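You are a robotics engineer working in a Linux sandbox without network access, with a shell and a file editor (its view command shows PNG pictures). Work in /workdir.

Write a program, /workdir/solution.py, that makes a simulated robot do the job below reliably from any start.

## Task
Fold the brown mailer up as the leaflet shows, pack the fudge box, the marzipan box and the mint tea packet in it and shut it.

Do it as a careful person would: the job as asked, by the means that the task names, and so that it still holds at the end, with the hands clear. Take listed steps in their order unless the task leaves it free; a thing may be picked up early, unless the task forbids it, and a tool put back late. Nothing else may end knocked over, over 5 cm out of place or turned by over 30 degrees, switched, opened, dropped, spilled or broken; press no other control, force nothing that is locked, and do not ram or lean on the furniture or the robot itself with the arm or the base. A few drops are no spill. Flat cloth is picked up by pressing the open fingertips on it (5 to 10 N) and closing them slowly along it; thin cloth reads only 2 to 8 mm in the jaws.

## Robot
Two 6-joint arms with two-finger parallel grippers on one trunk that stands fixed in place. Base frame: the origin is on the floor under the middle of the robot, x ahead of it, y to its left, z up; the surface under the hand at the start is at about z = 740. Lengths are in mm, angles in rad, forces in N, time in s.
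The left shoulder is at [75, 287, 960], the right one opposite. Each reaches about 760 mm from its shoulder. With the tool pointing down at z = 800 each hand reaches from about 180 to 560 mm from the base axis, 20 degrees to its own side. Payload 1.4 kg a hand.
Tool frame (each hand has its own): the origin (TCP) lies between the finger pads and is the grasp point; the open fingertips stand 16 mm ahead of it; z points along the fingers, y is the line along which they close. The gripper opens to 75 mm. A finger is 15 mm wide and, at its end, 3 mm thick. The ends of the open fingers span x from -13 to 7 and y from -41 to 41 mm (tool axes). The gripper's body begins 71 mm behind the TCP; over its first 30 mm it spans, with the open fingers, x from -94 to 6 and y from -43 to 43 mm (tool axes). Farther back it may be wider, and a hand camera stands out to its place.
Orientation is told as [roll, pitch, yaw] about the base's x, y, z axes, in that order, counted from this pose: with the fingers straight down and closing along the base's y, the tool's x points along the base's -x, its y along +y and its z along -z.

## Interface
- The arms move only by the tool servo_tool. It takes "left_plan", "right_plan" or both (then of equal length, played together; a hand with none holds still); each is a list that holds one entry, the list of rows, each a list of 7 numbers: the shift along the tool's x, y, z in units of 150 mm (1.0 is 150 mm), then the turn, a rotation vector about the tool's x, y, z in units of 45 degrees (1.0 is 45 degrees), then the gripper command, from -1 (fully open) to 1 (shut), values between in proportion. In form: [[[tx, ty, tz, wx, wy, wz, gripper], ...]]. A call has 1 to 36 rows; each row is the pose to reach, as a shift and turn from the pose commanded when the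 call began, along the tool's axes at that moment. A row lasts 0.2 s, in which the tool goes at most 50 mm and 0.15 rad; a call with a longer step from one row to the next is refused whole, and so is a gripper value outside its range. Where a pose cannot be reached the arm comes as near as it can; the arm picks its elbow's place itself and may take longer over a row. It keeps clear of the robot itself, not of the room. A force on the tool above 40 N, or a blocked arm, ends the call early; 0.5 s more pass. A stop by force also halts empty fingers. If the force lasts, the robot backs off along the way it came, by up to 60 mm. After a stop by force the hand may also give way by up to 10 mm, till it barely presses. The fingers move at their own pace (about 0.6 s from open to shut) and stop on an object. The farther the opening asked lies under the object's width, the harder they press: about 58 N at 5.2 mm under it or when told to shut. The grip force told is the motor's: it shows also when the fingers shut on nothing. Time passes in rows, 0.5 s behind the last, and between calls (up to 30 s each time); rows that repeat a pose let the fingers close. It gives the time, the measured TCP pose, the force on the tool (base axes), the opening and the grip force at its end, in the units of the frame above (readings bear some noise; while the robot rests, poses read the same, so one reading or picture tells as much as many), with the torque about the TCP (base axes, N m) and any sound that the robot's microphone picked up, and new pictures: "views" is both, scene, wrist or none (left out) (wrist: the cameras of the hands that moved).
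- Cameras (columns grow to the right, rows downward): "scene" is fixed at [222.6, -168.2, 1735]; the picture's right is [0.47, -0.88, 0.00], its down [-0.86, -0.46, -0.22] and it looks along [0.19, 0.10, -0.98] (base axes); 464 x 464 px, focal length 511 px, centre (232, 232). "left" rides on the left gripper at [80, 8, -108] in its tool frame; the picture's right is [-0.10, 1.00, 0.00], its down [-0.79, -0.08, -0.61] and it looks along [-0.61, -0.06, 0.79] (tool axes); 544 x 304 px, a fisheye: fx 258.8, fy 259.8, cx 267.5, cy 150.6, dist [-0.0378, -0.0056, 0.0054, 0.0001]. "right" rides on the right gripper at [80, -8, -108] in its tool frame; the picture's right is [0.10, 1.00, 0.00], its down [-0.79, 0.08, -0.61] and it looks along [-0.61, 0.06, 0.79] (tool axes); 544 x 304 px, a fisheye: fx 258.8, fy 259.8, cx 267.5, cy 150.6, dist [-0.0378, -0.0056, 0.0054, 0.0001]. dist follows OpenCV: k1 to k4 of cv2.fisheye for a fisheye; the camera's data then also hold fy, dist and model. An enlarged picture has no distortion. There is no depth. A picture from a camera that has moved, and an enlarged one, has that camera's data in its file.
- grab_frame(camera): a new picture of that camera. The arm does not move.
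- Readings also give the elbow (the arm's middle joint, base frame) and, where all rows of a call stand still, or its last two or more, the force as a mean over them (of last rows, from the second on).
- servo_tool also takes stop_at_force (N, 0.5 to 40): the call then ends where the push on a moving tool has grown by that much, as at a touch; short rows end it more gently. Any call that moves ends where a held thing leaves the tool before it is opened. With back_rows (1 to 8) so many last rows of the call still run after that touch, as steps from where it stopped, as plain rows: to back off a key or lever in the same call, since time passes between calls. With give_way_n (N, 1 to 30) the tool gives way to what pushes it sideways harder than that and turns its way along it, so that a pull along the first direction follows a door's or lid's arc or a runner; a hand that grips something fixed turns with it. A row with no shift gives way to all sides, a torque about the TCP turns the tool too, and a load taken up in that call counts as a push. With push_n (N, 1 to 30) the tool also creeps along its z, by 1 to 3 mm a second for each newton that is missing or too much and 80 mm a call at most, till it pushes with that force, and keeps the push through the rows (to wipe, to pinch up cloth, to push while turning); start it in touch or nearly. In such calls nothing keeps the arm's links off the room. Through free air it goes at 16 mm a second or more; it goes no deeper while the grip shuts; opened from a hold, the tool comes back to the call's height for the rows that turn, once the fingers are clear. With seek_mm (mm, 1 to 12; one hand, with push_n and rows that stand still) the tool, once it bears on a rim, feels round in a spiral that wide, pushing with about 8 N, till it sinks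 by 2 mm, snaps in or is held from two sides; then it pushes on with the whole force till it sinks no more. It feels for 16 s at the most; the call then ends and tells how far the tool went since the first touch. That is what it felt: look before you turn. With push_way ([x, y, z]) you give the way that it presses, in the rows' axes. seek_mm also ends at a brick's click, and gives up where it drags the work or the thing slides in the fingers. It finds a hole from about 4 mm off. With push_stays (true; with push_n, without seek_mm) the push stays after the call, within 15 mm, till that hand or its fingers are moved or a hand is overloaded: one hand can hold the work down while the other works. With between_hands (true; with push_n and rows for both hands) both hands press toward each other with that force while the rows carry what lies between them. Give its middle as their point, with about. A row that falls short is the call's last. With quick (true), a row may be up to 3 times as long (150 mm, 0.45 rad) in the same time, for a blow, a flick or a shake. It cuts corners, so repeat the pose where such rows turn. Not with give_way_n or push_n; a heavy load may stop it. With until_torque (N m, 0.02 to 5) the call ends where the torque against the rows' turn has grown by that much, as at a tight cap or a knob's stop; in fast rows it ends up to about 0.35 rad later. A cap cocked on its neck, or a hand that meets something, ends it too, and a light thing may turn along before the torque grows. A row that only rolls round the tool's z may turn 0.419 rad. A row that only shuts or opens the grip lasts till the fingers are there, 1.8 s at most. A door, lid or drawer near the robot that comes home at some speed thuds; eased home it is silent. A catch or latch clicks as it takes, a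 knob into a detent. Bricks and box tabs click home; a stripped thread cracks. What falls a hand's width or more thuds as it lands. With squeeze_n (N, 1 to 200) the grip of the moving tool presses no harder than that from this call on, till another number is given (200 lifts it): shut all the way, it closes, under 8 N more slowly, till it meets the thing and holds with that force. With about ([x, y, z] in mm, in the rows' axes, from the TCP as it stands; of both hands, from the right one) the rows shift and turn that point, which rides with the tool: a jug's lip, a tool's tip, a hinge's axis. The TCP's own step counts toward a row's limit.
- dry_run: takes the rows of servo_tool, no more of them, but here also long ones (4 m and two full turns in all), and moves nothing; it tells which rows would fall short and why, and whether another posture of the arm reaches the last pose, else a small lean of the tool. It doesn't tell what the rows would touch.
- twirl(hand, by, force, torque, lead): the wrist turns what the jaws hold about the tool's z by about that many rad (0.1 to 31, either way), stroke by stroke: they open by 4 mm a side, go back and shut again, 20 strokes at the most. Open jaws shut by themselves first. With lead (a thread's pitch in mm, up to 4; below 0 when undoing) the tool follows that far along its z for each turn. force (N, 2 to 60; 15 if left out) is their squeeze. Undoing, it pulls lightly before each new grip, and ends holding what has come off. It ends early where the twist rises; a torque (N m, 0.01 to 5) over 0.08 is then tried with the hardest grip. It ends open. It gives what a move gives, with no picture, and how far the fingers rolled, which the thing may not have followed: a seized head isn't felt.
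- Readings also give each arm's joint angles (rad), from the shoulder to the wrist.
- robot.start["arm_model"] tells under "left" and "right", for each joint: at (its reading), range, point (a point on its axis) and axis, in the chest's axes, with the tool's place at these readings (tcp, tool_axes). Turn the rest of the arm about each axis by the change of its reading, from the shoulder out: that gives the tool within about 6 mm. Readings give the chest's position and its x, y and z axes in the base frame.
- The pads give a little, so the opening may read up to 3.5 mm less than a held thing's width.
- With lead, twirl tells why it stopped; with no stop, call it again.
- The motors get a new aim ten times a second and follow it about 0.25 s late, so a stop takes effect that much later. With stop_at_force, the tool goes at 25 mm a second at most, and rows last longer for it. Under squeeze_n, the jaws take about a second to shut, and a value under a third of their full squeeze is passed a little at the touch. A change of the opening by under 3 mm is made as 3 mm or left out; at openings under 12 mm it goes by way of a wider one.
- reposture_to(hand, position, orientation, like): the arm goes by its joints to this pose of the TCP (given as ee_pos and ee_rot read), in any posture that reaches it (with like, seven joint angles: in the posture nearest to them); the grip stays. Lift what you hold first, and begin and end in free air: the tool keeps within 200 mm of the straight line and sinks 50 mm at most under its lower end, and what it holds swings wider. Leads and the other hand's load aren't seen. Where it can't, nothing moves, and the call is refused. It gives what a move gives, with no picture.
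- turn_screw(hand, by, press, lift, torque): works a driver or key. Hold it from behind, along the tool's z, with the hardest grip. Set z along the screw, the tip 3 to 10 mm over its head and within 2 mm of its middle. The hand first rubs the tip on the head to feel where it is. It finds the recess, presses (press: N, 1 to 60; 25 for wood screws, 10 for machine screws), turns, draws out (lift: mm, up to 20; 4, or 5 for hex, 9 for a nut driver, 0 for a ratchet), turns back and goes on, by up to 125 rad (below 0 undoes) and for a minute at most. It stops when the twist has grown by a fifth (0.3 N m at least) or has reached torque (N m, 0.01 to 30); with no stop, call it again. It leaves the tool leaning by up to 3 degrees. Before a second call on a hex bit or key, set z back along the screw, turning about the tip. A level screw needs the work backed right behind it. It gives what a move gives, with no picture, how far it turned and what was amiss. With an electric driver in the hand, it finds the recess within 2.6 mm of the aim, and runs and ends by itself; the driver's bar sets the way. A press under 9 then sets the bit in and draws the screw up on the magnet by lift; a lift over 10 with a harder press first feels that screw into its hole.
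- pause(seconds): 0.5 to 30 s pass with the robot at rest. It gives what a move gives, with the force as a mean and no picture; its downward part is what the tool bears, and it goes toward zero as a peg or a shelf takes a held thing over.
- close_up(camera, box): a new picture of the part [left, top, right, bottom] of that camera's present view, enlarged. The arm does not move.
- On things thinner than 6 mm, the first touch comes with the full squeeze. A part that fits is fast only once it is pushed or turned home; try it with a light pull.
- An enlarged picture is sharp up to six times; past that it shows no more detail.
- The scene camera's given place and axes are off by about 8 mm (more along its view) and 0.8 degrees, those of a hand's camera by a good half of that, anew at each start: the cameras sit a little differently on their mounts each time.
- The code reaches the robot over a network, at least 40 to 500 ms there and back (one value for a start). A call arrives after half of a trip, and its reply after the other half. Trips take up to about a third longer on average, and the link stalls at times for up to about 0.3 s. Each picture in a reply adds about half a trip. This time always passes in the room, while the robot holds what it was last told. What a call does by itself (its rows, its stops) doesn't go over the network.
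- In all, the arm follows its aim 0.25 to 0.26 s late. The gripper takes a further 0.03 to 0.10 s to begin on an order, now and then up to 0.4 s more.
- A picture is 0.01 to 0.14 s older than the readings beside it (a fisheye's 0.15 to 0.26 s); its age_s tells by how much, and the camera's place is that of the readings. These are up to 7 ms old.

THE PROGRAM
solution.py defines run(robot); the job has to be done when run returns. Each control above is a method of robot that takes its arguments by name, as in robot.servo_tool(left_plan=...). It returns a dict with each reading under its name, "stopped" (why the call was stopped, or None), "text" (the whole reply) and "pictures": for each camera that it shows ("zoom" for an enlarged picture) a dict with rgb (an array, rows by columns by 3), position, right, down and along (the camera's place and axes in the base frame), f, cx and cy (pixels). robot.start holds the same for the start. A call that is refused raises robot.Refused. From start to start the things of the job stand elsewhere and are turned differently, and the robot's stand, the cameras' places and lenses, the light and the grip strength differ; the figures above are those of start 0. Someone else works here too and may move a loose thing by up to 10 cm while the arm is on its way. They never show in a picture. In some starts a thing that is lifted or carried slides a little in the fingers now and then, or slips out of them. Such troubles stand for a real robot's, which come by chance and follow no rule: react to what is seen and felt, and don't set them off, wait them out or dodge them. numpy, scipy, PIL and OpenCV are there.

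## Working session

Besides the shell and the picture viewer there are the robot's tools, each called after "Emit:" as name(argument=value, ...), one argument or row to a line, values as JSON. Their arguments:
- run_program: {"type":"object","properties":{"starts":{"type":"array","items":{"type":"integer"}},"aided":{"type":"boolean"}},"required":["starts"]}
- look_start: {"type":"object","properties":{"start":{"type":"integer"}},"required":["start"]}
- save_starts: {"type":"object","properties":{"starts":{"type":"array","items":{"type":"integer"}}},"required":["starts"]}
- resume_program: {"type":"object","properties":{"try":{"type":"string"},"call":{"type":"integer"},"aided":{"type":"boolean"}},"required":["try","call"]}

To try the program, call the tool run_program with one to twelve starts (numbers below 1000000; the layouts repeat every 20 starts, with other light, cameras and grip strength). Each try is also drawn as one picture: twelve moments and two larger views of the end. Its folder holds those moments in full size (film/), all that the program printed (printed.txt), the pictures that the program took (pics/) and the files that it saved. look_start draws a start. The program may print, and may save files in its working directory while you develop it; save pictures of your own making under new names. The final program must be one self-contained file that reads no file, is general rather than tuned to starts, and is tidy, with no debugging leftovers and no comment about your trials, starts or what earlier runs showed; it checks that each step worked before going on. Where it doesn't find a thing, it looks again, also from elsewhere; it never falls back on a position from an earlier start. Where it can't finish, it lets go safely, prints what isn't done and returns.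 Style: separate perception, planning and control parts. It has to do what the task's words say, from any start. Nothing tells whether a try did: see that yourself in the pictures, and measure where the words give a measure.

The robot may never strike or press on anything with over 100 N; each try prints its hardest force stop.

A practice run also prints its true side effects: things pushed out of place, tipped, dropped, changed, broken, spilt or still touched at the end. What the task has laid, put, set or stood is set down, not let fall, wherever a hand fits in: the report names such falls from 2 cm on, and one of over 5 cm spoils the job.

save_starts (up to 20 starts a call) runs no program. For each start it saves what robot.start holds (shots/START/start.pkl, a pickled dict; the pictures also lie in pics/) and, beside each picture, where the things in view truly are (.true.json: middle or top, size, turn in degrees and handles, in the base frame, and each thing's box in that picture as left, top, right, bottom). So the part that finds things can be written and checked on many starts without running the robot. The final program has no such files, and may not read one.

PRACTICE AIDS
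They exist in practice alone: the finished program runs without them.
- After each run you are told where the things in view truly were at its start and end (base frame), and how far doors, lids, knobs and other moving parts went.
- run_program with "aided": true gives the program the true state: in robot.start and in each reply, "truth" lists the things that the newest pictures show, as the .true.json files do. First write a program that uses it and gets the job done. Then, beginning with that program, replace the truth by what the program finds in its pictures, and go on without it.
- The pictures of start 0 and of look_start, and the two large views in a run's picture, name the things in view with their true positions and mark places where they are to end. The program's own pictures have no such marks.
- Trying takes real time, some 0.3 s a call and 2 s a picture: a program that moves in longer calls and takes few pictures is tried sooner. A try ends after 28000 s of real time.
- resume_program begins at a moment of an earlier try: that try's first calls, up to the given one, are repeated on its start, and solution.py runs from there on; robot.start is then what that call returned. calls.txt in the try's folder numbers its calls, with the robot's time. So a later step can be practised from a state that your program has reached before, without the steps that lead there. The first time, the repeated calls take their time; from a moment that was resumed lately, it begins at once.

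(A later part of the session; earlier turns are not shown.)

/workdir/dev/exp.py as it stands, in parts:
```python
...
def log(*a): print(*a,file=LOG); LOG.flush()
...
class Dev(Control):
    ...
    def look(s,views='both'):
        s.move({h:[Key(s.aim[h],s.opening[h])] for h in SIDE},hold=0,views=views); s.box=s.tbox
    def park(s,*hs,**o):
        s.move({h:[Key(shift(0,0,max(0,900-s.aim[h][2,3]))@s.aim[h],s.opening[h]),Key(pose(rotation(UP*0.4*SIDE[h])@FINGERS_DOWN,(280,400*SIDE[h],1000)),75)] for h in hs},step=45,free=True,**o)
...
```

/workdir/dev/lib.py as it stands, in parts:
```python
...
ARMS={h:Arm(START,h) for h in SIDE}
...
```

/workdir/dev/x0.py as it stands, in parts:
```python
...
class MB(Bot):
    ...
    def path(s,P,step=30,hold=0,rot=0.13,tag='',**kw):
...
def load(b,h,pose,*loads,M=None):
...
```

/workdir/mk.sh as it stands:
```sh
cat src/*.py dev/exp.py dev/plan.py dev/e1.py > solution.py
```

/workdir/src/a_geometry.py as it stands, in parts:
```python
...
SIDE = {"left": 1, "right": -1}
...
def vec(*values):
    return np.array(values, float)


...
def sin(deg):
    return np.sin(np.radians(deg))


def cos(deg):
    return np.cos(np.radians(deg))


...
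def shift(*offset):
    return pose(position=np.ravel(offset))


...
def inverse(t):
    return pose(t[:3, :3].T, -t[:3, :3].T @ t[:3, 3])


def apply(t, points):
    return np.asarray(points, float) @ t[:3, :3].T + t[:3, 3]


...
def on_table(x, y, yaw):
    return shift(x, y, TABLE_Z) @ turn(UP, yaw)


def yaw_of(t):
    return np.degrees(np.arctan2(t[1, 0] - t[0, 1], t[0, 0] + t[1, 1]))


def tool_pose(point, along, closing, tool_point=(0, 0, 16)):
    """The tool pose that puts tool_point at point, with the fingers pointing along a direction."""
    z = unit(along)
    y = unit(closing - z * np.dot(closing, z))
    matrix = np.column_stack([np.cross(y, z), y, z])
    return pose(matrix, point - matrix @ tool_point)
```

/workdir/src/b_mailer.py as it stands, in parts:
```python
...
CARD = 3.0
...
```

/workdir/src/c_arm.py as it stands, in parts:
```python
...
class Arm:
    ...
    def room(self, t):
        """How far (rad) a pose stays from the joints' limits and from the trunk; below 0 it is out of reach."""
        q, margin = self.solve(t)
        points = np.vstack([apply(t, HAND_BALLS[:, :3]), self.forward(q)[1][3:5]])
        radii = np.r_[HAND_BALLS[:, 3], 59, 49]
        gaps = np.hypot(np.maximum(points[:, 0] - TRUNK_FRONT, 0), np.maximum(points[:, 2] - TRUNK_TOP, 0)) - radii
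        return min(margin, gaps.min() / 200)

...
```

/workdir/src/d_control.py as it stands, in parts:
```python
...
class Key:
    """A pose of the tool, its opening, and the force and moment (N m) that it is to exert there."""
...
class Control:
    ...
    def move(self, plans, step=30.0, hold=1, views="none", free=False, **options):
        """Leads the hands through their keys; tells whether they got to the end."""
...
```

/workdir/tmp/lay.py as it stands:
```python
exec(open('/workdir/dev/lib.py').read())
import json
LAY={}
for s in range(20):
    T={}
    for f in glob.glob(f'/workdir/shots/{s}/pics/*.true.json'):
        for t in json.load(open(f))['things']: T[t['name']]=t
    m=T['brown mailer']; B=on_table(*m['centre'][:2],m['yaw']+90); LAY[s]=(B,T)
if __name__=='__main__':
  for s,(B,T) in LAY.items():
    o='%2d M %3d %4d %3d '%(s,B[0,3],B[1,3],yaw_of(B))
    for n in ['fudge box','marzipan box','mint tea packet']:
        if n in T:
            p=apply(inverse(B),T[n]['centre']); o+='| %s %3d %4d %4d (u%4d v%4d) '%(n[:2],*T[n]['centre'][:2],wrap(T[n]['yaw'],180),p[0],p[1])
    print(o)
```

View /workdir/tmp/a.png

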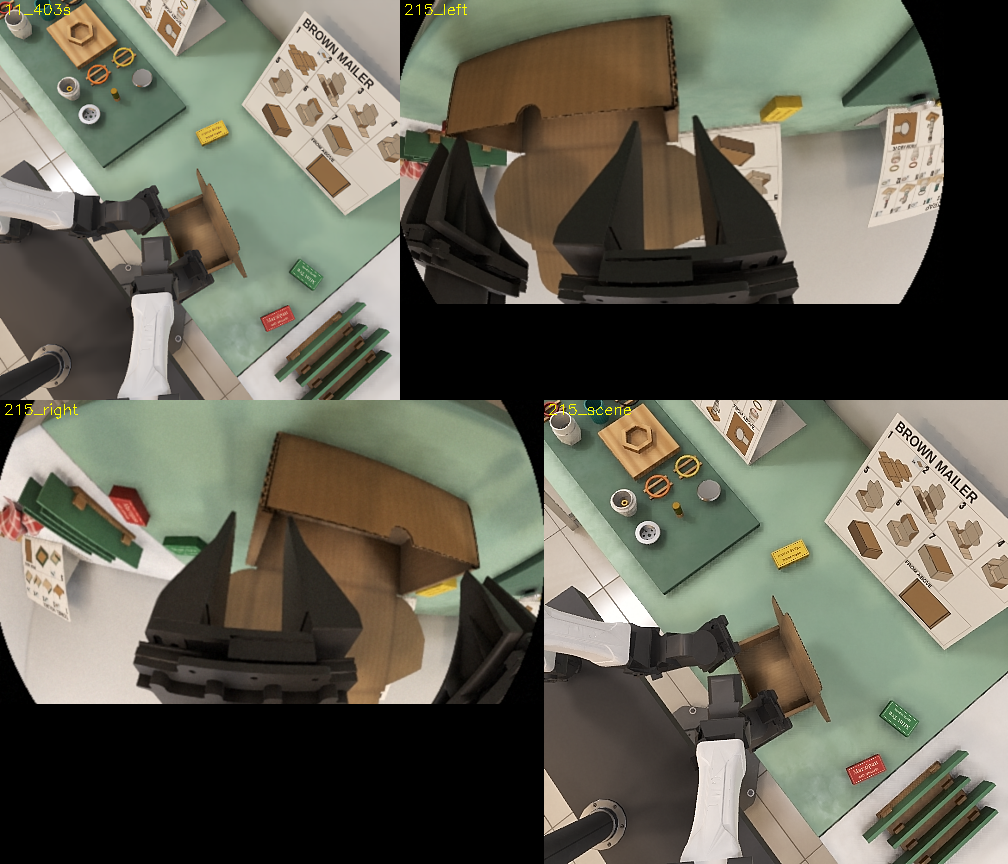

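```bash
cd /workdir
python3 - <<'E'
exec(open('/workdir/dev/lib.py').read())
print(np.degrees(ARMS['left'].range).round(), np.degrees(ARMS['left'].home))
import json
for t in json.load(open('/workdir/shots/5/pics/000_scene.true.json')) if os.path.exists('/workdir/shots/5/pics/000_scene.true.json') else []:
    if any(w in t['name'] for w in('fudge','mint','marz','inside')): print(t)
exec(open('/workdir/tmp/lay.py').read())
E
ls shots/5 shots/5/pics
```

```text
[[-148.  173.]
 [ -88.  118.]
 [   2.  175.]
 [ -88.   88.]
 [   2.  178.]
 [-118.  118.]] [ 0.  0. 90. 90. 90.  0.]
shots/5:
pics
start.pkl

shots/5/pics:
000_left.json
000_left.png
000_left.true.json
000_right.json
000_right.png
000_right.true.json
000_scene.json
000_scene.png
000_scene.true.jsonTraceback (most recent call last):
  File "<stdin>", line 5, in <module>
  File "<stdin>", line 5, in <genexpr>
TypeError: string indices must be integers, not 'str'
```

```bash
cd /workdir && python3 - <<'E'
import pickle,numpy as np
s,rec=pickle.load(open('runs/074_start5/rec.pkl','rb'))
for t in rec[-1]['truth']:
    if any(w in t['name'] for w in('fudge','mint','marz','inside','lid','flap')) or t['name']=='brown mailer': print(t)
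exec(open('/workdir/tmp/lay.py').read())
for k,v in LAY.items(): print(k,v)
E
```

```text
{'name': 'brown mailer', 'centre': [379.0, 28.0, 741.0], 'size': [186.0, 118.0, 3.0], 'yaw': -105.0, 'tilt': 0, 'foot_top_z': [740.0, 743.0]}
{'name': 'fudge box', 'centre': [598.0, 234.0, 749.0], 'size': [82.0, 42.0, 18.0], 'yaw': -13.0, 'tilt': 0, 'foot_top_z': [740.0, 758.0]}
{'name': 'brown mailer inside', 'top': [383.0, 27.0, 743.0], 'size': [142.0, 91.0], 'yaw': -105.0}
{'name': 'marzipan box', 'centre': [415.0, -254.0, 749.0], 'size': [78.0, 36.0, 18.0], 'yaw': -15.0, 'tilt': 0, 'foot_top_z': [740.0, 758.0]}
{'name': 'mint tea packet', 'centre': [544.0, -218.0, 749.0], 'size': [74.0, 44.0, 18.0], 'yaw': 103.0, 'tilt': 0, 'foot_top_z': [740.0, 758.0]}
{'name': 'brown mailer right lid wing', 'centre': [412.0, -89.0, 863.0], 'handles': [[406.0, -111.0, 875.0]], 'moves': 'turns', 'axis': [-0.03, 0.01, -1.0], 'pivot': [418.0, -66.0, 860.0], 'now': 0.3, 'shut_open': [90.0, 0.0]}
{'name': 'brown mailer left lid wing', 'centre': [465.0, 115.0, 863.0], 'handles': [[471.0, 137.0, 875.0]], 'moves': 'turns', 'axis': [0.03, -0.01, 1.0], 'pivot': [459.0, 92.0, 860.0], 'now': -0.7, 'shut_open': [90.0, 0.0]}
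 0 M 307  -45  25 | fu 508  228  -31 (u 297 v 162) | ma 251 -256  -16 (u-139 v-167) | mi 545 -277  -86 (u 117 v-310) 
 1 M 379   29  13 | fu 516  246  -25 (u 182 v 180) | ma 363 -273   38 (u -83 v-290) | mi 530 -155  -46 (u 105 v-213) 
 2 M 343   41  31 | fu 593  267  -36 (u 330 v  64) | ma 282 -226   26 (u-189 v-197) | mi 597 -202  -40 (u  92 v-339) 
 3 M 354  169   1 | fu 527  356   62 (u 176 v 183) | ma 283 -158   78 (u -76 v-325) | mi 540  -65  -24 (u 181 v-237) 
 4 M 273  -35  -8 | fu 462  206   31 (u 153 v 264) | ma 268 -323   18 (u  35 v-285) | mi 535 -264   -9 (u 291 v-190) 
 5 M 386   24  -7 | fu 598  234  -13 (u 184 v 234) | ma 415 -254  -15 (u  62 v-272) | mi 544 -218  -77 (u 186 v-220) 
 6 M 379  117  -1 | fu 489  316    2 (u 106 v 200) | ma 330 -158  -39 (u -44 v-275) | mi 574 -136   32 (u 199 v-249) 
 7 M 377  -80 -10 | fu 580  123  -66 (u 164 v 235) | ma 288 -367   -5 (u -37 v-298) | mi 508 -307   89 (u 168 v-200) 
 8 M 378  103  14 | fu 491  356   32 (u 174 v 215) | ma 360 -174  -47 (u -89 v-262) | mi 566  -54  -12 (u 140 v-200) 
 9 M 409  113  -3 | fu 565  299   34 (u 146 v 193) | ma 415 -169  -38 (u  20 v-281) | mi 585 -213  -86 (u 192 v-316) 
10 M 364  125 -29 | fu 589  270   17 (u 122 v 238) | ma 470 -220  -72 (u 264 v-245) | mi 611 -172    5 (u 362 v-133) 
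11 M 304    7 -18 | fu 536  249   -6 (u 145 v 301) | ma 294 -283   28 (u  80 v-278) | mi 545 -217  -53 (u 298 v-138) 
12 M 315   97   1 | fu 535  305   60 (u 223 v 204) | ma 308 -214  -78 (u -12 v-310) | mi 496 -128   16 (u 177 v-228) 
13 M 328   97  -7 | fu 485  295   16 (u 131 v 215) | ma 394 -239   25 (u 106 v-325) | mi 445 -132  -24 (u 144 v-213) 
14 M 377    0  -1 | fu 493  189  -62 (u 112 v 190) | ma 529 -185  -33 (u 155 v-182) | mi 635 -224  -26 (u 261 v-219) 
15 M 287  115 -12 | fu 471  314  -77 (u 138 v 232) | ma 359 -109  -67 (u 116 v-204) | mi 455 -166    0 (u 222 v-239) 
16 M 295    8   0 | fu 430  204  -57 (u 135 v 196) | ma 438 -231   13 (u 143 v-239) | mi 538 -221  -44 (u 243 v-229) 
17 M 408  -32  35 | fu 329  350    2 (u 154 v 358) | ma 629 -128   79 (u 125 v-205) | mi 623 -234    4 (u  60 v-288) 
18 M 300   17 -14 | fu 450  346    5 (u  59 v 356) | ma 438 -219    7 (u 194 v-192) | mi 623 -167   23 (u 359 v -94) 
19 M 313   92  26 | fu 516  329  -89 (u 288 v 119) | ma 465 -176    3 (u  13 v-307) | mi 355 -215   37 (u-101 v-292) 
0 (array([[  0.91,  -0.42,   0.  , 307.  ],
       [  0.42,   0.91,   0.  , -45.  ],
       [  0.  ,   0.  ,   1.  , 740.  ],
       [  0.  ,   0.  ,   0.  ,   1.  ]]), {'brown mailer': {'name': 'brown mailer', 'centre': [307.0, -45.0, 741.0], 'size': [186.0, 118.0, 3.0], 'yaw': -65.0, 'tilt': 0, 'foot_top_z': [740.0, 743.0], 'box': [135, 17, 265, 137]}, 'fudge box': {'name': 'fudge box', 'centre': [508.0, 228.0, 749.0], 'size': [82.0, 42.0, 18.0], 'yaw': -31.0, 'tilt': 0, 'foot_top_z': [740.0, 758.0], 'box': [356, 136, 384, 165]}, 'brown mailer inside': {'name': 'brown mailer inside', 'top': [311.0, -44.0, 743.0], 'size': [142.0, 91.0], 'yaw': -65.0}, 'marzipan box': {'name': 'marzipan box', 'centre': [251.0, -256.0, 749.0], 'size':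 [78.0, 36.0, 18.0], 'yaw': -16.0, 'tilt': 0, 'foot_top_z': [740.0, 758.0], 'box': [71, 60, 106, 110]}, 'mint tea packet': {'name': 'mint tea packet', 'centre': [545.0, -277.0, 749.0], 'size': [74.0, 44.0, 18.0], 'yaw': 94.0, 'tilt': 0, 'foot_top_z': [740.0, 758.0], 'box': [124, 186, 154, 211]}, 'brown mailer left outer wall': {'name': 'brown mailer left outer wall', 'centre': [255.0, 68.0, 741.0], 'moves': 'turns', 'axis': [0.91, 0.42, 0.0], 'pivot': [268.0, 39.0, 741.0], 'now': -0.0, 'shut_open': [90.0, 0.0], 'box': [214, -7, 300, 79]}, 'brown mailer left wall top': {'name': 'brown mailer left wall top', 'centre': [240.0, 100.0, 741.0], 'moves': 'turns', 'axis': [0.91, 0.42, 0.0], 'pivot': [242.0, 96.0, 741.0], 'now': 0.0, 'shut_open': [90.0, 0.0], 'box': [253, -6, 301, 55]}, 'brown mailer left inner wall': {'name': 'brown mailer left inner wall', 'centre': [226.0, 131.0, 741.0], 'handles': [[216.0, 152.0, 741.0]], 'moves': 'turns', 'axis': [0.91, 0.42, 0.0], 'pivot': [239.0, 103.0, 741.0], 'now': 0.0, 'shut_open': [90.0, 0.0], 'box': [257, -27, 336, 55]}, 'brown mailer left back ear': {'name': 'brown mailer left back ear', 'centre': [340.0, 97.0, 741.0], 'handles': [[327.0, 115.0, 741.0]], 'moves': 'turns', 'axis': [0.91, 0.42, 0.0], 'pivot': [352.0, 74.0, 741.0], 'now': 0.0, 'shut_open': [90.0, 0.0], 'box': [265, 63, 308, 108]}, 'brown mailer right front ear': {'name': 'brown mailer right front ear', 'centre': [275.0, -188.0, 741.0], 'handles': [[287.0, -205.0, 741.0]], 'moves': 'turns', 'axis': [-0.91, -0.42, 0.0], 'pivot': [262.0, -165.0, 741.0], 'now': -0.0, 'shut_open': [90.0, 0.0], 'box': [105, 62, 140, 106]}, 'brown mailer left front ear': {'name': 'brown mailer left front ear', 'centre': [178.0, 23.0, 741.0], 'handles': [[173.0, 43.0, 741.0]], 'moves': 'turns',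 'axis': [0.91, 0.42, 0.0], 'pivot': [187.0, -2.0, 741.0], 'now': -0.0, 'shut_open': [90.0, 0.0], 'box': [187, -20, 244, 22]}, 'brown mailer right inner wall': {'name': 'brown mailer right inner wall', 'centre': [389.0, -222.0, 741.0], 'handles': [[398.0, -243.0, 741.0]], 'moves': 'turns', 'axis': [-0.91, -0.42, 0.0], 'pivot': [376.0, -194.0, 741.0], 'now': 0.0, 'shut_open': [90.0, 0.0], 'box': [105, 111, 159, 165]}, 'brown mailer right wall top': {'name': 'brown mailer right wall top', 'centre': [374.0, -191.0, 741.0], 'moves': 'turns', 'axis': [-0.91, -0.42, 0.0], 'pivot': [373.0, -187.0, 741.0], 'now': 0.0, 'shut_open': [90.0, 0.0], 'box': [117, 109, 161, 152]}, 'brown mailer right outer wall': {'name': 'brown mailer right outer wall', 'centre': [360.0, -159.0, 741.0], 'moves': 'turns', 'axis': [-0.91, -0.42, 0.0], 'pivot': [346.0, -130.0, 741.0], 'now': -0.0, 'shut_open': [90.0, 0.0], 'box': [117, 87, 183, 152]}, 'long slat': {'name': 'long slat', 'centre': [361.0, -403.0, 770.0], 'size': [278.0, 8.0, 45.0], 'yaw': -180.0, 'tilt': 0, 'foot_top_z': [748.0, 793.0], 'box': [30, 83, 100, 203]}, 'brown mailer back wall': {'name': 'brown mailer back wall', 'centre': [390.0, -7.0, 741.0], 'moves': 'turns', 'axis': [0.42, -0.91, 0.0], 'pivot': [361.0, -21.0, 741.0], 'now': -0.0, 'shut_open': [90.0, 0.0], 'box': [183, 79, 285, 156]}})
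1 (array([[  0.97,  -0.22,   0.  , 379.  ],
       [  0.22,   0.97,   0.  ,  29.  ],
       [  0.  ,   0.  ,   1.  , 740.  ],
       [  0.  ,   0.  ,   0.  ,   1.  ]]), {'brown mailer': {'name': 'brown mailer', 'centre': [379.0, 29.0, 741.0], 'size': [186.0, 118.0, 3.0], 'yaw': -77.0, 'tilt': 0, 'foot_top_z': [740.0, 743.0], 'box': [123, 33, 262, 142]}, 'fudge box': {'name': 'fudge box', 'centre': [516.0, 246.0, 749.0], 'size': [82.0, 42.0, 18.0], 'yaw': -25.0, 'tilt': 0, 'foot_top_z': [740.0, 758.0], 'box': [313, 128, 356, 171]}, 'brown mailer inside': {'name': 'brown mailer inside', 'top': [382.0, 30.0, 743.0], 'size': [142.0, 91.0], 'yaw': -77.0}, 'marzipan box': {'name': 'marzipan box', 'centre': [363.0, -273.0, 749.0], 'size': [78.0, 36.0, 18.0], 'yaw': 38.0, 'tilt': 0, 'foot_top_z': [740.0, 758.0], 'box': [39, 99, 75, 141]}, 'mint tea packet': {'name': 'mint tea packet', 'centre': [530.0, -155.0, 749.0], 'size': [74.0, 44.0, 18.0], 'yaw': 134.0, 'tilt': 0, 'foot_top_z': [740.0, 758.0], 'box': [116, 160, 148, 196]}, 'brown mailer left front ear': {'name': 'brown mailer left front ear', 'centre': [266.0, 122.0, 741.0], 'handles': [[265.0, 144.0, 741.0]], 'moves': 'turns', 'axis': [0.98, 0.22, 0.0], 'pivot': [270.0, 96.0, 741.0], 'now': -0.0, 'shut_open': [90.0, 0.0], 'box': [207, -12, 265, 35]}, 'brown mailer left outer wall': {'name': 'brown mailer left outer wall', 'centre': [351.0, 151.0, 741.0], 'moves': 'turns', 'axis': [0.98, 0.22, 0.0], 'pivot': [358.0, 120.0, 741.0], 'now': -0.0, 'shut_open': [90.0, 0.0], 'box': [229, 18, 302, 105]}, 'brown mailer left wall top': {'name': 'brown mailer left wall top', 'centre': [343.0, 185.0, 741.0], 'moves': 'turns', 'axis': [0.98, 0.22, 0.0], 'pivot': [344.0, 181.0, 741.0], 'now': 0.0, 'shut_open': [90.0, 0.0], 'box': [276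, 19, 305, 91]}, 'brown mailer left inner wall': {'name': 'brown mailer left inner wall', 'centre': [336.0, 218.0, 741.0], 'handles': [[331.0, 241.0, 741.0]], 'moves': 'turns', 'axis': [0.98, 0.22, 0.0], 'pivot': [343.0, 188.0, 741.0], 'now': 0.0, 'shut_open': [90.0, 0.0], 'box': [281, 5, 345, 90]}, 'brown mailer front wall': {'name': 'brown mailer front wall', 'centre': [291.0, 9.0, 741.0], 'moves': 'turns', 'axis': [-0.22, 0.98, 0.0], 'pivot': [321.0, 16.0, 741.0], 'now': 0.0, 'shut_open': [90.0, 0.0], 'box': [103, -6, 232, 89]}, 'brown mailer left back ear': {'name': 'brown mailer left back ear', 'centre': [440.0, 162.0, 741.0], 'handles': [[431.0, 181.0, 741.0]], 'moves': 'turns', 'axis': [0.98, 0.22, 0.0], 'pivot': [448.0, 137.0, 741.0], 'now': 0.0, 'shut_open': [90.0, 0.0], 'box': [261, 96, 303, 136]}, 'brown mailer right front ear': {'name': 'brown mailer right front ear', 'centre': [317.0, -104.0, 741.0], 'handles': [[326.0, -124.0, 741.0]], 'moves': 'turns', 'axis': [-0.98, -0.22, 0.0], 'pivot': [309.0, -79.0, 741.0], 'now': -0.0, 'shut_open': [90.0, 0.0], 'box': [90, 51, 130, 99]}, 'brown mailer back wall': {'name': 'brown mailer back wall', 'centre': [467.0, 49.0, 741.0], 'moves': 'turns', 'axis': [0.22, -0.98, 0.0], 'pivot': [436.0, 42.0, 741.0], 'now': -0.0, 'shut_open': [90.0, 0.0], 'box': [164, 106, 274, 160]}, 'brown mailer right inner wall': {'name': 'brown mailer right inner wall', 'centre': [421.0, -161.0, 741.0], 'handles': [[426.0, -183.0, 741.0]], 'moves': 'turns', 'axis': [-0.98, -0.22, 0.0], 'pivot': [414.0, -130.0, 741.0], 'now': 0.0, 'shut_open': [90.0, 0.0], 'box': [81, 101, 135, 160]}, 'brown mailer right wall top': {'name': 'brown mailer right wall top', 'centre': [414.0, -127.0, 741.0], 'moves': 'turns', 'axis': [-0.98, -0.22, 0.0], 'pivot':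 [413.0, -124.0, 741.0], 'now': 0.0, 'shut_open': [90.0, 0.0], 'box': [99, 100, 137, 152]}, 'brown mailer right outer wall': {'name': 'brown mailer right outer wall', 'centre': [406.0, -93.0, 741.0], 'moves': 'turns', 'axis': [-0.98, -0.22, 0.0], 'pivot': [399.0, -62.0, 741.0], 'now': -0.0, 'shut_open': [90.0, 0.0], 'box': [99, 82, 164, 153]}})
2 (array([[  0.86,  -0.52,   0.  , 343.  ],
       [  0.52,   0.86,   0.  ,  41.  ],
       [  0.  ,   0.  ,   1.  , 740.  ],
       [  0.  ,   0.  ,   0.  ,   1.  ]]), {'brown mailer': {'name': 'brown mailer', 'centre': [343.0, 41.0, 741.0], 'size': [186.0, 118.0, 3.0], 'yaw': -59.0, 'tilt': 0, 'foot_top_z': [740.0, 743.0], 'box': [94, -27, 244, 126]}, 'fudge box': {'name': 'fudge box', 'centre': [593.0, 267.0, 749.0], 'size': [82.0, 42.0, 18.0], 'yaw': -36.0, 'tilt': 0, 'foot_top_z': [740.0, 758.0], 'box': [302, 165, 336, 209]}, 'brown mailer inside': {'name': 'brown mailer inside', 'top': [346.0, 43.0, 743.0], 'size': [142.0, 91.0], 'yaw': -59.0}, 'marzipan box': {'name': 'marzipan box', 'centre': [282.0, -226.0, 749.0], 'size': [78.0, 36.0, 18.0], 'yaw': 26.0, 'tilt': 0, 'foot_top_z': [740.0, 758.0], 'box': [12, 29, 59, 94]}, 'mint tea packet': {'name': 'mint tea packet', 'centre': [597.0, -202.0, 749.0], 'size': [74.0, 44.0, 18.0], 'yaw': -40.0, 'tilt': 0, 'foot_top_z': [740.0, 758.0], 'box': [88, 178, 114, 213]}, 'brown mailer right front ear': {'name': 'brown mailer right front ear', 'centre': [326.0, -104.0, 741.0], 'handles': [[340.0, -120.0, 741.0]], 'moves': 'turns', 'axis': [-0.86, -0.51, 0.0], 'pivot': [310.0, -83.0, 741.0], 'now': -0.0, 'shut_open': [90.0, 0.0], 'box': [66, 36, 106, 92]}, 'brown mailer left back ear': {'name': 'brown mailer left back ear', 'centre': [360.0, 187.0, 741.0], 'handles': [[346.0, 202.0, 741.0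]], 'moves': 'turns', 'axis': [0.86, 0.51, 0.0], 'pivot': [375.0, 165.0, 741.0], 'now': 0.0, 'shut_open': [90.0, 0.0], 'box': [240, 28, 295, 84]}, 'brown mailer left outer wall': {'name': 'brown mailer left outer wall', 'centre': [279.0, 148.0, 741.0], 'moves': 'turns', 'axis': [0.86, 0.51, 0.0], 'pivot': [295.0, 121.0, 741.0], 'now': -0.0, 'shut_open': [90.0, 0.0], 'box': [173, -55, 284, 52]}, 'brown mailer left wall top': {'name': 'brown mailer left wall top', 'centre': [261.0, 178.0, 741.0], 'moves': 'turns', 'axis': [0.86, 0.51, 0.0], 'pivot': [263.0, 175.0, 741.0], 'now': 0.0, 'shut_open': [90.0, 0.0], 'box': [218, -55, 285, 19]}, 'brown mailer right outer wall': {'name': 'brown mailer right outer wall', 'centre': [407.0, -66.0, 741.0], 'moves': 'turns', 'axis': [-0.86, -0.51, 0.0], 'pivot': [390.0, -39.0, 741.0], 'now': -0.0, 'shut_open': [90.0, 0.0], 'box': [80, 63, 153, 144]}, 'brown mailer left lid wing': {'name': 'brown mailer left lid wing', 'centre': [444.0, 224.0, 741.0], 'handles': [[442.0, 249.0, 741.0]], 'moves': 'turns', 'axis': [0.86, 0.51, 0.0], 'pivot': [454.0, 202.0, 741.0], 'now': 0.0, 'shut_open': [90.0, 0.0], 'box': [265, 85, 330, 143]}, 'brown mailer right wall top': {'name': 'brown mailer right wall top', 'centre': [425.0, -96.0, 741.0], 'moves': 'turns', 'axis': [-0.86, -0.51, 0.0], 'pivot': [423.0, -93.0, 741.0], 'now': 0.0, 'shut_open': [90.0, 0.0], 'box': [80, 91, 129, 144]}, 'brown mailer left inner wall': {'name': 'brown mailer left inner wall', 'centre': [243.0, 208.0, 741.0], 'handles': [[231.0, 228.0, 741.0]], 'moves': 'turns', 'axis': [0.86, 0.51, 0.0], 'pivot': [259.0, 181.0, 741.0], 'now': 0.0, 'shut_open': [90.0, 0.0], 'box': [223, -77, 329, 17]}, 'brown mailer front wall': {'name': 'brown mailer front wall', 'centre': [265.0, -5.0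, 741.0], 'moves': 'turns', 'axis': [-0.51, 0.86, 0.0], 'pivot': [292.0, 11.0, 741.0], 'now': 0.0, 'shut_open': [90.0, 0.0], 'box': [73, -57, 191, 75]}, 'brown mailer back wall': {'name': 'brown mailer back wall', 'centre': [421.0, 87.0, 741.0], 'moves': 'turns', 'axis': [0.51, -0.86, 0.0], 'pivot': [393.0, 71.0, 741.0], 'now': -0.0, 'shut_open': [90.0, 0.0], 'box': [150, 48, 269, 149]}, 'brown mailer right inner wall': {'name': 'brown mailer right inner wall', 'centre': [442.0, -126.0, 741.0], 'handles': [[454.0, -146.0, 741.0]], 'moves': 'turns', 'axis': [-0.86, -0.51, 0.0], 'pivot': [426.0, -99.0, 741.0], 'now': 0.0, 'shut_open': [90.0, 0.0], 'box': [71, 94, 127, 159]}})
< truncated lines 40-92 >
...0., 295.],
       [  0.,   1.,   0.,   8.],
       [  0.,   0.,   1., 740.],
       [  0.,   0.,   0.,   1.]]), {'brown mailer': {'name': 'brown mailer', 'centre': [295.0, 8.0, 741.0], 'size': [186.0, 118.0, 3.0], 'yaw': -90.0, 'tilt': 0, 'foot_top_z': [740.0, 743.0], 'box': [99, -15, 257, 101]}, 'fudge box': {'name': 'fudge box', 'centre': [430.0, 204.0, 749.0], 'size': [82.0, 42.0, 18.0], 'yaw': -57.0, 'tilt': 0, 'foot_top_z': [740.0, 758.0], 'box': [304, 83, 368, 140]}, 'brown mailer inside': {'name': 'brown mailer inside', 'top': [299.0, 8.0, 743.0], 'size': [142.0, 91.0], 'yaw': -90.0}, 'marzipan box': {'name': 'marzipan box', 'centre': [438.0, -231.0, 749.0], 'size': [78.0, 36.0, 18.0], 'yaw': 13.0, 'tilt': 0, 'foot_top_z': [740.0, 758.0], 'box': [78, 131, 115, 172]}, 'mint tea packet': {'name': 'mint tea packet', 'centre': [538.0, -221.0, 749.0], 'size': [74.0, 44.0, 18.0], 'yaw': -44.0, 'tilt': 0, 'foot_top_z': [740.0, 758.0], 'box': [109, 170, 137, 205]}, 'brown mailer left outer wall': {'name': 'brown mailer left outer wall', 'centre': [296.0, 133.0, 741.0], 'moves':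 'turns', 'axis': [1.0, -0.01, 0.0], 'pivot': [296.0, 101.0, 741.0], 'now': -0.0, 'shut_open': [90.0, 0.0], 'box': [236, -22, 305, 73]}, 'brown mailer left wall top': {'name': 'brown mailer left wall top', 'centre': [296.0, 167.0, 741.0], 'moves': 'turns', 'axis': [1.0, -0.01, 0.0], 'pivot': [296.0, 164.0, 741.0], 'now': 0.0, 'shut_open': [90.0, 0.0], 'box': [293, -19, 309, 65]}, 'brown mailer right inner wall': {'name': 'brown mailer right inner wall', 'centre': [294.0, -187.0, 741.0], 'handles': [[294.0, -210.0, 741.0]], 'moves': 'turns', 'axis': [-1.0, 0.01, 0.0], 'pivot': [294.0, -155.0, 741.0], 'now': 0.0, 'shut_open': [90.0, 0.0], 'box': [50, 35, 113, 114]}, 'brown mailer right wall top': {'name': 'brown mailer right wall top', 'centre': [294.0, -152.0, 741.0], 'moves': 'turns', 'axis': [-1.0, 0.01, 0.0], 'pivot': [294.0, -149.0, 741.0], 'now': 0.0, 'shut_open': [90.0, 0.0], 'box': [69, 34, 116, 108]}, 'brown mailer right back ear': {'name': 'brown mailer right back ear', 'centre': [384.0, -109.0, 741.0], 'handles': [[380.0, -130.0, 741.0]], 'moves': 'turns', 'axis': [-1.0, 0.01, 0.0], 'pivot': [386.0, -83.0, 741.0], 'now': 0.0, 'shut_open': [90.0, 0.0], 'box': [113, 97, 154, 132]}, 'brown mailer left back ear': {'name': 'brown mailer left back ear', 'centre': [385.0, 123.0, 741.0], 'handles': [[381.0, 144.0, 741.0]], 'moves': 'turns', 'axis': [1.0, -0.01, 0.0], 'pivot': [387.0, 97.0, 741.0], 'now': 0.0, 'shut_open': [90.0, 0.0], 'box': [254, 70, 298, 112]}, 'brown mailer left inner wall': {'name': 'brown mailer left inner wall', 'centre': [296.0, 202.0, 741.0], 'handles': [[297.0, 225.0, 741.0]], 'moves': 'turns', 'axis': [1.0, -0.01, 0.0], 'pivot': [296.0, 171.0, 741.0], 'now': 0.0, 'shut_open': [90.0, 0.0], 'box': [299, -24, 363, 69]}, 'brown mailer right outer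 wall': {'name': 'brown mailer right outer wall', 'centre': [295.0, -117.0, 741.0], 'moves': 'turns', 'axis': [-1.0, 0.01, 0.0], 'pivot': [295.0, -86.0, 741.0], 'now': -0.0, 'shut_open': [90.0, 0.0], 'box': [70, 18, 147, 110]}, 'brown mailer left front ear': {'name': 'brown mailer left front ear', 'centre': [207.0, 124.0, 741.0], 'handles': [[211.0, 145.0, 741.0]], 'moves': 'turns', 'axis': [1.0, -0.01, 0.0], 'pivot': [205.0, 98.0, 741.0], 'now': -0.0, 'shut_open': [90.0, 0.0], 'box': [223, -61, 283, -14]}, 'brown mailer right lid wing': {'name': 'brown mailer right lid wing', 'centre': [475.0, -99.0, 741.0], 'handles': [[487.0, -122.0, 741.0]], 'moves': 'turns', 'axis': [-1.0, 0.01, 0.0], 'pivot': [473.0, -75.0, 741.0], 'now': 0.0, 'shut_open': [90.0, 0.0], 'box': [143, 130, 171, 174]}, 'brown mailer back wall': {'name': 'brown mailer back wall', 'centre': [386.0, 7.0, 741.0], 'moves': 'turns', 'axis': [-0.01, -1.0, 0.0], 'pivot': [354.0, 7.0, 741.0], 'now': -0.0, 'shut_open': [90.0, 0.0], 'box': [137, 73, 262, 131]}})
17 (array([[  0.82,  -0.57,   0.  , 408.  ],
       [  0.57,   0.82,   0.  , -32.  ],
       [  0.  ,   0.  ,   1.  , 740.  ],
       [  0.  ,   0.  ,   0.  ,   1.  ]]), {'brown mailer': {'name': 'brown mailer', 'centre': [408.0, -32.0, 741.0], 'size': [186.0, 118.0, 3.0], 'yaw': -55.0, 'tilt': 0, 'foot_top_z': [740.0, 743.0], 'box': [119, 43, 251, 168]}, 'fudge box': {'name': 'fudge box', 'centre': [329.0, 350.0, 749.0], 'size': [82.0, 42.0, 18.0], 'yaw': 2.0, 'tilt': 0, 'foot_top_z': [740.0, 758.0], 'box': [408, 34, 459, 101]}, 'brown mailer inside': {'name': 'brown mailer inside', 'top': [411.0, -29.0, 743.0], 'size': [142.0, 91.0], 'yaw': -55.0}, 'marzipan box': {'name': 'marzipan box', 'centre': [629.0, -128.0, 749.0], 'size': [78.0, 36.0, 18.0], 'yaw':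 79.0, 'tilt': 0, 'foot_top_z': [740.0, 758.0]}, 'mint tea packet': {'name': 'mint tea packet', 'centre': [623.0, -234.0, 749.0], 'size': [74.0, 44.0, 18.0], 'yaw': -176.0, 'tilt': 0, 'foot_top_z': [740.0, 758.0], 'box': [105, 192, 133, 222]}, 'brown mailer left wall top': {'name': 'brown mailer left wall top', 'centre': [316.0, 99.0, 741.0], 'moves': 'turns', 'axis': [0.82, 0.57, 0.0], 'pivot': [318.0, 96.0, 741.0], 'now': 0.0, 'shut_open': [90.0, 0.0], 'box': [229, 14, 289, 83]}, 'brown mailer left inner wall': {'name': 'brown mailer left inner wall', 'centre': [297.0, 128.0, 741.0], 'handles': [[283.0, 147.0, 741.0]], 'moves': 'turns', 'axis': [0.82, 0.57, 0.0], 'pivot': [315.0, 102.0, 741.0], 'now': 0.0, 'shut_open': [90.0, 0.0], 'box': [233, -12, 328, 82]}, 'brown mailer left outer wall': {'name': 'brown mailer left outer wall', 'centre': [336.0, 71.0, 741.0], 'moves': 'turns', 'axis': [0.82, 0.57, 0.0], 'pivot': [354.0, 45.0, 741.0], 'now': -0.0, 'shut_open': [90.0, 0.0], 'box': [189, 14, 288, 110]}, 'brown mailer left back ear': {'name': 'brown mailer left back ear', 'centre': [414.0, 115.0, 741.0], 'handles': [[399.0, 129.0, 741.0]], 'moves': 'turns', 'axis': [0.82, 0.57, 0.0], 'pivot': [431.0, 94.0, 741.0], 'now': 0.0, 'shut_open': [90.0, 0.0], 'box': [250, 92, 299, 138]}, 'brown mailer left front ear': {'name': 'brown mailer left front ear', 'centre': [268.0, 13.0, 741.0], 'handles': [[260.0, 32.0, 741.0]], 'moves': 'turns', 'axis': [0.82, 0.57, 0.0], 'pivot': [282.0, -10.0, 741.0], 'now': -0.0, 'shut_open': [90.0, 0.0], 'box': [157, -6, 221, 49]}, 'brown mailer left lid wing': {'name': 'brown mailer left lid wing', 'centre': [495.0, 158.0, 741.0], 'handles': [[492.0, 183.0, 741.0]], 'moves': 'turns', 'axis': [0.82, 0.57, 0.0], 'pivot': [507.0, 137.0, 741.0], 'now':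 0.0, 'shut_open': [90.0, 0.0], 'box': [272, 140, 327, 183]}, 'brown mailer back wall': {'name': 'brown mailer back wall', 'centre': [482.0, 20.0, 741.0], 'moves': 'turns', 'axis': [0.57, -0.82, 0.0], 'pivot': [456.0, 2.0, 741.0], 'now': -0.0, 'shut_open': [90.0, 0.0], 'box': [203, 110, 274, 183]}, 'brown mailer front wall': {'name': 'brown mailer front wall', 'centre': [334.0, -83.0, 741.0], 'moves': 'turns', 'axis': [-0.57, 0.82, 0.0], 'pivot': [359.0, -65.0, 741.0], 'now': 0.0, 'shut_open': [90.0, 0.0], 'box': [94, 10, 196, 124]}, 'short slat': {'name': 'short slat', 'centre': [411.0, -343.0, 770.0], 'size': [212.0, 8.0, 45.0], 'yaw': -180.0, 'tilt': 0, 'foot_top_z': [748.0, 793.0], 'box': [13, 79, 68, 185]}, 'long slat': {'name': 'long slat', 'centre': [411.0, -383.0, 770.0], 'size': [278.0, 8.0, 45.0], 'yaw': -180.0, 'tilt': 0, 'foot_top_z': [748.0, 793.0], 'box': [-2, 54, 74, 196]}})
18 (array([[  0.97,   0.26,   0.  , 300.  ],
       [ -0.26,   0.97,   0.  ,  17.  ],
       [  0.  ,   0.  ,   1.  , 740.  ],
       [  0.  ,   0.  ,   0.  ,   1.  ]]), {'brown mailer': {'name': 'brown mailer', 'centre': [300.0, 17.0, 741.0], 'size': [186.0, 118.0, 3.0], 'yaw': -105.0, 'tilt': 0, 'foot_top_z': [740.0, 743.0], 'box': [119, -15, 269, 91]}, 'fudge box': {'name': 'fudge box', 'centre': [450.0, 346.0, 749.0], 'size': [82.0, 42.0, 18.0], 'yaw': 5.0, 'tilt': 0, 'foot_top_z': [740.0, 758.0], 'box': [400, 84, 435, 137]}, 'brown mailer inside': {'name': 'brown mailer inside', 'top': [304.0, 16.0, 743.0], 'size': [142.0, 91.0], 'yaw': -105.0}, 'marzipan box': {'name': 'marzipan box', 'centre': [438.0, -219.0, 749.0], 'size': [78.0, 36.0, 18.0], 'yaw': 7.0, 'tilt': 0, 'foot_top_z': [740.0, 758.0], 'box': [88, 118, 124, 160]}, 'mint tea packet': {'name': 'mint tea packet', 'centre':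 [623.0, -167.0, 749.0], 'size': [74.0, 44.0, 18.0], 'yaw': -157.0, 'tilt': 0, 'foot_top_z': [740.0, 758.0]}, 'short slat': {'name': 'short slat', 'centre': [411.0, -343.0, 770.0], 'size': [212.0, 8.0, 45.0], 'yaw': -180.0, 'tilt': 0, 'foot_top_z': [748.0, 793.0], 'box': [29, 93, 85, 187]}, 'brown mailer left outer wall': {'name': 'brown mailer left outer wall', 'centre': [332.0, 138.0, 741.0], 'moves': 'turns', 'axis': [0.97, -0.26, 0.0], 'pivot': [324.0, 107.0, 741.0], 'now': -0.0, 'shut_open': [90.0, 0.0], 'box': [258, 1, 324, 90]}, 'long slat': {'name': 'long slat', 'centre': [411.0, -383.0, 770.0], 'size': [278.0, 8.0, 45.0], 'yaw': -180.0, 'tilt': 0, 'foot_top_z': [748.0, 793.0], 'box': [14, 72, 89, 198]}, 'brown mailer left wall top': {'name': 'brown mailer left wall top', 'centre': [341.0, 171.0, 741.0], 'moves': 'turns', 'axis': [0.97, -0.26, 0.0], 'pivot': [340.0, 168.0, 741.0], 'now': 0.0, 'shut_open': [90.0, 0.0], 'box': [300, 10, 327, 88]}, 'brown mailer left front ear': {'name': 'brown mailer left front ear', 'centre': [244.0, 152.0, 741.0], 'handles': [[253.0, 171.0, 741.0]], 'moves': 'turns', 'axis': [0.97, -0.26, 0.0], 'pivot': [235.0, 127.0, 741.0], 'now': -0.0, 'shut_open': [90.0, 0.0], 'box': [266, -42, 317, 5]}, 'brown mailer left inner wall': {'name': 'brown mailer left inner wall', 'centre': [350.0, 204.0, 741.0], 'handles': [[356.0, 227.0, 741.0]], 'moves': 'turns', 'axis': [0.97, -0.26, 0.0], 'pivot': [342.0, 174.0, 741.0], 'now': 0.0, 'shut_open': [90.0, 0.0], 'box': [303, 11, 373, 94]}, 'brown mailer left back ear': {'name': 'brown mailer left back ear', 'centre': [416.0, 106.0, 741.0], 'handles': [[418.0, 127.0, 741.0]], 'moves': 'turns', 'axis': [0.97, -0.26, 0.0], 'pivot': [411.0, 80.0, 741.0], 'now': 0.0, 'shut_open': [90.0, 0.0], 'box': [253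, 84, 294, 119]}, 'brown mailer front wall': {'name': 'brown mailer front wall', 'centre': [213.0, 40.0, 741.0], 'moves': 'turns', 'axis': [0.26, 0.97, 0.0], 'pivot': [243.0, 32.0, 741.0], 'now': 0.0, 'shut_open': [90.0, 0.0], 'box': [120, -58, 273, 19]}, 'slat stand': {'name': 'slat stand', 'centre': [411.0, -363.0, 752.0], 'size': [150.0, 180.0, 24.0], 'yaw': -90.0, 'tilt': 0, 'foot_top_z': [740.0, 764.0], 'box': [53, 88, 102, 170]}, 'brown mailer back wall': {'name': 'brown mailer back wall', 'centre': [388.0, -6.0, 741.0], 'moves': 'turns', 'axis': [-0.26, -0.97, 0.0], 'pivot': [357.0, 2.0, 741.0], 'now': -0.0, 'shut_open': [90.0, 0.0], 'box': [138, 68, 257, 122]}})
19 (array([[  0.89,  -0.45,   0.  , 313.  ],
       [  0.45,   0.89,   0.  ,  92.  ],
       [  0.  ,   0.  ,   1.  , 740.  ],
       [  0.  ,   0.  ,   0.  ,   1.  ]]), {'brown mailer': {'name': 'brown mailer', 'centre': [313.0, 92.0, 741.0], 'size': [186.0, 118.0, 3.0], 'yaw': -63.0, 'tilt': 0, 'foot_top_z': [740.0, 743.0], 'box': [150, -26, 313, 108]}, 'fudge box': {'name': 'fudge box', 'centre': [516.0, 329.0, 749.0], 'size': [82.0, 42.0, 18.0], 'yaw': 91.0, 'tilt': 0, 'foot_top_z': [740.0, 758.0], 'box': [358, 136, 397, 161]}, 'brown mailer inside': {'name': 'brown mailer inside', 'top': [317.0, 94.0, 743.0], 'size': [142.0, 91.0], 'yaw': -63.0}, 'marzipan box': {'name': 'marzipan box', 'centre': [465.0, -176.0, 749.0], 'size': [78.0, 36.0, 18.0], 'yaw': 3.0, 'tilt': 0, 'foot_top_z': [740.0, 758.0], 'box': [90, 124, 124, 164]}, 'mint tea packet': {'name': 'mint tea packet', 'centre': [355.0, -215.0, 749.0], 'size': [74.0, 44.0, 18.0], 'yaw': -143.0, 'tilt': 0, 'foot_top_z': [740.0, 758.0], 'box': [52, 71, 95, 123]}, 'brown mailer right front ear': {'name': 'brown mailer right front ear', 'centre': [287.0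, -52.0, 741.0], 'handles': [[300.0, -68.0, 741.0]], 'moves': 'turns', 'axis': [-0.89, -0.46, 0.0], 'pivot': [274.0, -29.0, 741.0], 'now': -0.0, 'shut_open': [90.0, 0.0], 'box': [113, 12, 161, 69]}, 'brown mailer right wall top': {'name': 'brown mailer right wall top', 'centre': [387.0, -50.0, 741.0], 'moves': 'turns', 'axis': [-0.89, -0.46, 0.0], 'pivot': [385.0, -46.0, 741.0], 'now': 0.0, 'shut_open': [90.0, 0.0], 'box': [124, 68, 177, 127]}, 'brown mailer left outer wall': {'name': 'brown mailer left outer wall', 'centre': [256.0, 203.0, 741.0], 'moves': 'turns', 'axis': [0.89, 0.46, 0.0], 'pivot': [270.0, 175.0, 741.0], 'now': -0.0, 'shut_open': [90.0, 0.0], 'box': [268, -50, 353, 49]}, 'brown mailer right inner wall': {'name': 'brown mailer right inner wall', 'centre': [402.0, -80.0, 741.0], 'handles': [[413.0, -101.0, 741.0]], 'moves': 'turns', 'axis': [-0.89, -0.46, 0.0], 'pivot': [388.0, -53.0, 741.0], 'now': 0.0, 'shut_open': [90.0, 0.0], 'box': [106, 71, 173, 139]}, 'brown mailer right outer wall': {'name': 'brown mailer right outer wall', 'centre': [371.0, -19.0, 741.0], 'moves': 'turns', 'axis': [-0.89, -0.46, 0.0], 'pivot': [356.0, 9.0, 741.0], 'now': -0.0, 'shut_open': [90.0, 0.0], 'box': [124, 43, 205, 127]}, 'brown mailer back wall': {'name': 'brown mailer back wall', 'centre': [394.0, 134.0, 741.0], 'moves': 'turns', 'axis': [0.46, -0.89, 0.0], 'pivot': [366.0, 119.0, 741.0], 'now': -0.0, 'shut_open': [90.0, 0.0], 'box': [204, 47, 329, 133]}, 'brown mailer left back ear': {'name': 'brown mailer left back ear', 'centre': [339.0, 236.0, 741.0], 'handles': [[326.0, 253.0, 741.0]], 'moves': 'turns', 'axis': [0.89, 0.46, 0.0], 'pivot': [353.0, 214.0, 741.0], 'now': 0.0, 'shut_open': [90.0, 0.0], 'box': [308, 30, 356, 82]}, 'brown mailer front wall': {'name':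 'brown mailer front wall', 'centre': [233.0, 51.0, 741.0], 'moves': 'turns', 'axis': [-0.46, 0.89, 0.0], 'pivot': [261.0, 65.0, 741.0], 'now': 0.0, 'shut_open': [90.0, 0.0], 'box': [126, -63, 266, 52]}, 'brown mailer left wall top': {'name': 'brown mailer left wall top', 'centre': [240.0, 234.0, 741.0], 'moves': 'turns', 'axis': [0.89, 0.46, 0.0], 'pivot': [241.0, 231.0, 741.0], 'now': 0.0, 'shut_open': [90.0, 0.0], 'box': [312, -48, 354, 25]}, 'brown mailer left front ear': {'name': 'brown mailer left front ear', 'centre': [181.0, 155.0, 741.0], 'handles': [[175.0, 175.0, 741.0]], 'moves': 'turns', 'axis': [0.89, 0.46, 0.0], 'pivot': [191.0, 130.0, 741.0], 'now': -0.0, 'shut_open': [90.0, 0.0], 'box': [237, -71, 302, -26]}, 'brown mailer left inner wall': {'name': 'brown mailer left inner wall', 'centre': [224.0, 265.0, 741.0], 'handles': [[213.0, 285.0, 741.0]], 'moves': 'turns', 'axis': [0.89, 0.46, 0.0], 'pivot': [238.0, 237.0, 741.0], 'now': 0.0, 'shut_open': [90.0, 0.0], 'box': [313, -67, 393, 29]}})
```

```bash
cd /workdir && cat >> dev/plan.py <<'E'
def item_grip(lean,back,z=7):
    return tool_pose(vec(-back,0,z),vec(sin(lean),0,-cos(lean)),Y,(0,0,12))
def pack(b,h,name,v,lean=18,back=18):
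    it=b.items[name]; W=it['size'][1]; a=b.arms[h]; G=item_grip(lean,back)
    I=max((on_table(*it['centre'][:2],it['yaw']+k) for k in (0,180)),key=lambda I:a.room(I@G)); log(name,'room',a.room(I@G))
    up=lambda t,d: shift(0,0,d)@t
    b.move({h:[Key(up(b.aim[h],max(0,920-b.aim[h][2,3])),75),Key(up(I@G,170),75),Key(up(I@G,40),W+24)]},step=45,free=True,views='wrist')
    b.move({h:[Key(up(I@G,2),W+24)]},step=12); b.move({h:[Key(up(I@G,2),0)]},hold=5,squeeze_n=10,views='wrist')
    P=b.box@shift(2,v,CARD)@G
    b.move({h:[Key(up(I@G,110),0),Key(up(shift(*(b.box[:3,:3]@vec(-40,SIDE[h]*200-v,0)))@P,110),0),Key(up(shift(*(b.box[:3,0]*-25))@P,110),0),Key(up(P,50),0)]},step=40,views='wrist')
    b.move({h:[Key(up(P,1),0)]},step=12,views='wrist'); b.move({h:[Key(up(P,1),W+6)]},hold=2)
    b.move({h:[Key(P@shift(0,0,-110),W+6)]},squeeze_n=200,free=True,views='wrist'); log(b.items[name]['centre'],apply(inverse(b.box),b.items[name]['centre']),b.items[name]['yaw']+90-yaw_of(b.box))
E
cat > dev/e1.py <<'E'
def main(b):
    b.look(); b.park('left','right'); b.look()
    pack(b,'left','fudge',48); b.park('left')
    pack(b,'right','mint',-47); pack(b,'right','marzipan',1); b.park('right'); b.look()
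E
sh mk.sh
```

```text
(no output)
```

Emit:
resume_program(
  try="074_start5",
  call=166,
  aided=true,
)

```text
start 5: the program ran to its end; ended at 468 s after 27 calls; force stops 1, the hardest at 42 N; side effects: none; picture: runs/075_start5/film.png
truly, at the start (base frame, mm): brown mailer middle [386.0, 24.0, 741.0], turned -97.0 degrees; fudge box middle [598.0, 234.0, 749.0], turned -13.0 degrees; brown mailer inside top [390.0, 23.0, 743.0], turned -97.0 degrees; marzipan box middle [415.0, -254.0, 749.0], turned -15.0 degrees; mint tea packet middle [544.0, -218.0, 749.0], turned 103.0 degrees; waste strainer middle [361.0, 481.0, 765.0], turned -90.0 degrees; waste bowl middle [361.0, 571.0, 780.0], turned -90.0 degrees; brown mailer right inner wall middle [362.0, -169.0, 741.0], turned to 0.0 degrees (shut 90.0, open 0.0); brown mailer right front ear middle [283.0, -80.0, 741.0], turned to -0.0 degrees (shut 90.0, open 0.0); brown mailer right wall top middle [366.0, -135.0, 741.0], turned to 0.0 degrees (shut 90.0, open 0.0); brown mailer right outer wall middle [370.0, -100.0, 741.0], turned to -0.0 degrees (shut 90.0, open 0.0); thumb screw middle [451.0, 481.0, 779.0], turned -90.0 degrees; brown mailer right back ear middle [460.0, -103.0, 741.0], turned to 0.0 degrees (shut 90.0, open 0.0); waste gasket middle [451.0, 571.0, 765.0], turned -90.0 degrees; brown mailer front wall middle [297.0, 35.0, 741.0], turned to 0.0 degrees (shut 90.0, open 0.0); long slat middle [461.0, -353.0, 770.0], turned -180.0 degrees
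truly, at the end (base frame, mm): brown mailer middle [373.0, 27.0, 741.0], turned -106.0 degrees; fudge box middle [385.0, 72.0, 752.0], turned -14.0 degrees; brown mailer inside top [377.0, 26.0, 743.0], turned -106.0 degrees; marzipan box middle [380.0, 31.0, 752.0], turned -14.0 degrees; mint tea packet middle [370.0, -14.0, 752.0], turned 165.0 degrees; waste strainer middle [361.0, 481.0, 765.0], turned -90.0 degrees; thumb screw middle [451.0, 481.0, 779.0], turned -90.0 degrees; waste bowl middle [361.0, 571.0, 780.0], turned -90.0 degrees; short slat middle [461.0, -393.0, 770.0], turned -180.0 degrees; long slat middle [461.0, -433.0, 770.0], turned -180.0 degrees; long slat middle [461.0, -353.0, 770.0], turned -180.0 degrees; short slat middle [461.0, -473.0, 770.0], turned -180.0 degrees; slat stand middle [461.0, -413.0, 752.0], turned -90.0 degrees; waste gasket middle [451.0, 571.0, 765.0], turned -90.0 degrees; waste cover middle [541.0, 481.0, 765.0], turned -90.0 degrees; brown mailer right lid wing middle [403.0, -91.0, 863.0], turned to 0.3 degrees (shut 90.0, open 0.0)
truly, parts that move: brown mailer right inner wall turns from 90 (shut) to 0 (open) degrees: 0 at the start, 0 to 99.7 on the way, 97.5 at the end; brown mailer right front ear turns from 90 (shut) to 0 (open) degrees: -0 at the start, -0 to 90 on the way, 89.5 at the end; brown mailer right wall top turns from 90 (shut) to 0 (open) degrees: 0 at the start, 0 to 82.5 on the way, 81.8 at the end; brown mailer right outer wall turns from 90 (shut) to 0 (open) degrees: -0 at the start, -0 to 90.4 on the way, 89.6 at the end; brown mailer right back ear turns from 90 (shut) to 0 (open) degrees: 0 at the start, 0 to 90 on the way, 89.5 at the end; brown mailer front wall turns from 90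 (shut) to 0 (open) degrees: 0 at the start, 0 to 89.3 on the way, 89.3 at the end; brown mailer left back ear turns from 90 (shut) to 0 (open) degrees: 92.5 at the start, 86.2 to 93.1 on the way, 89.5 at the end; brown mailer left front ear turns from 90 (shut) to 0 (open) degrees: 85.2 at the start, 85.2 to 90.1 on the way, 89.5 at the end
```

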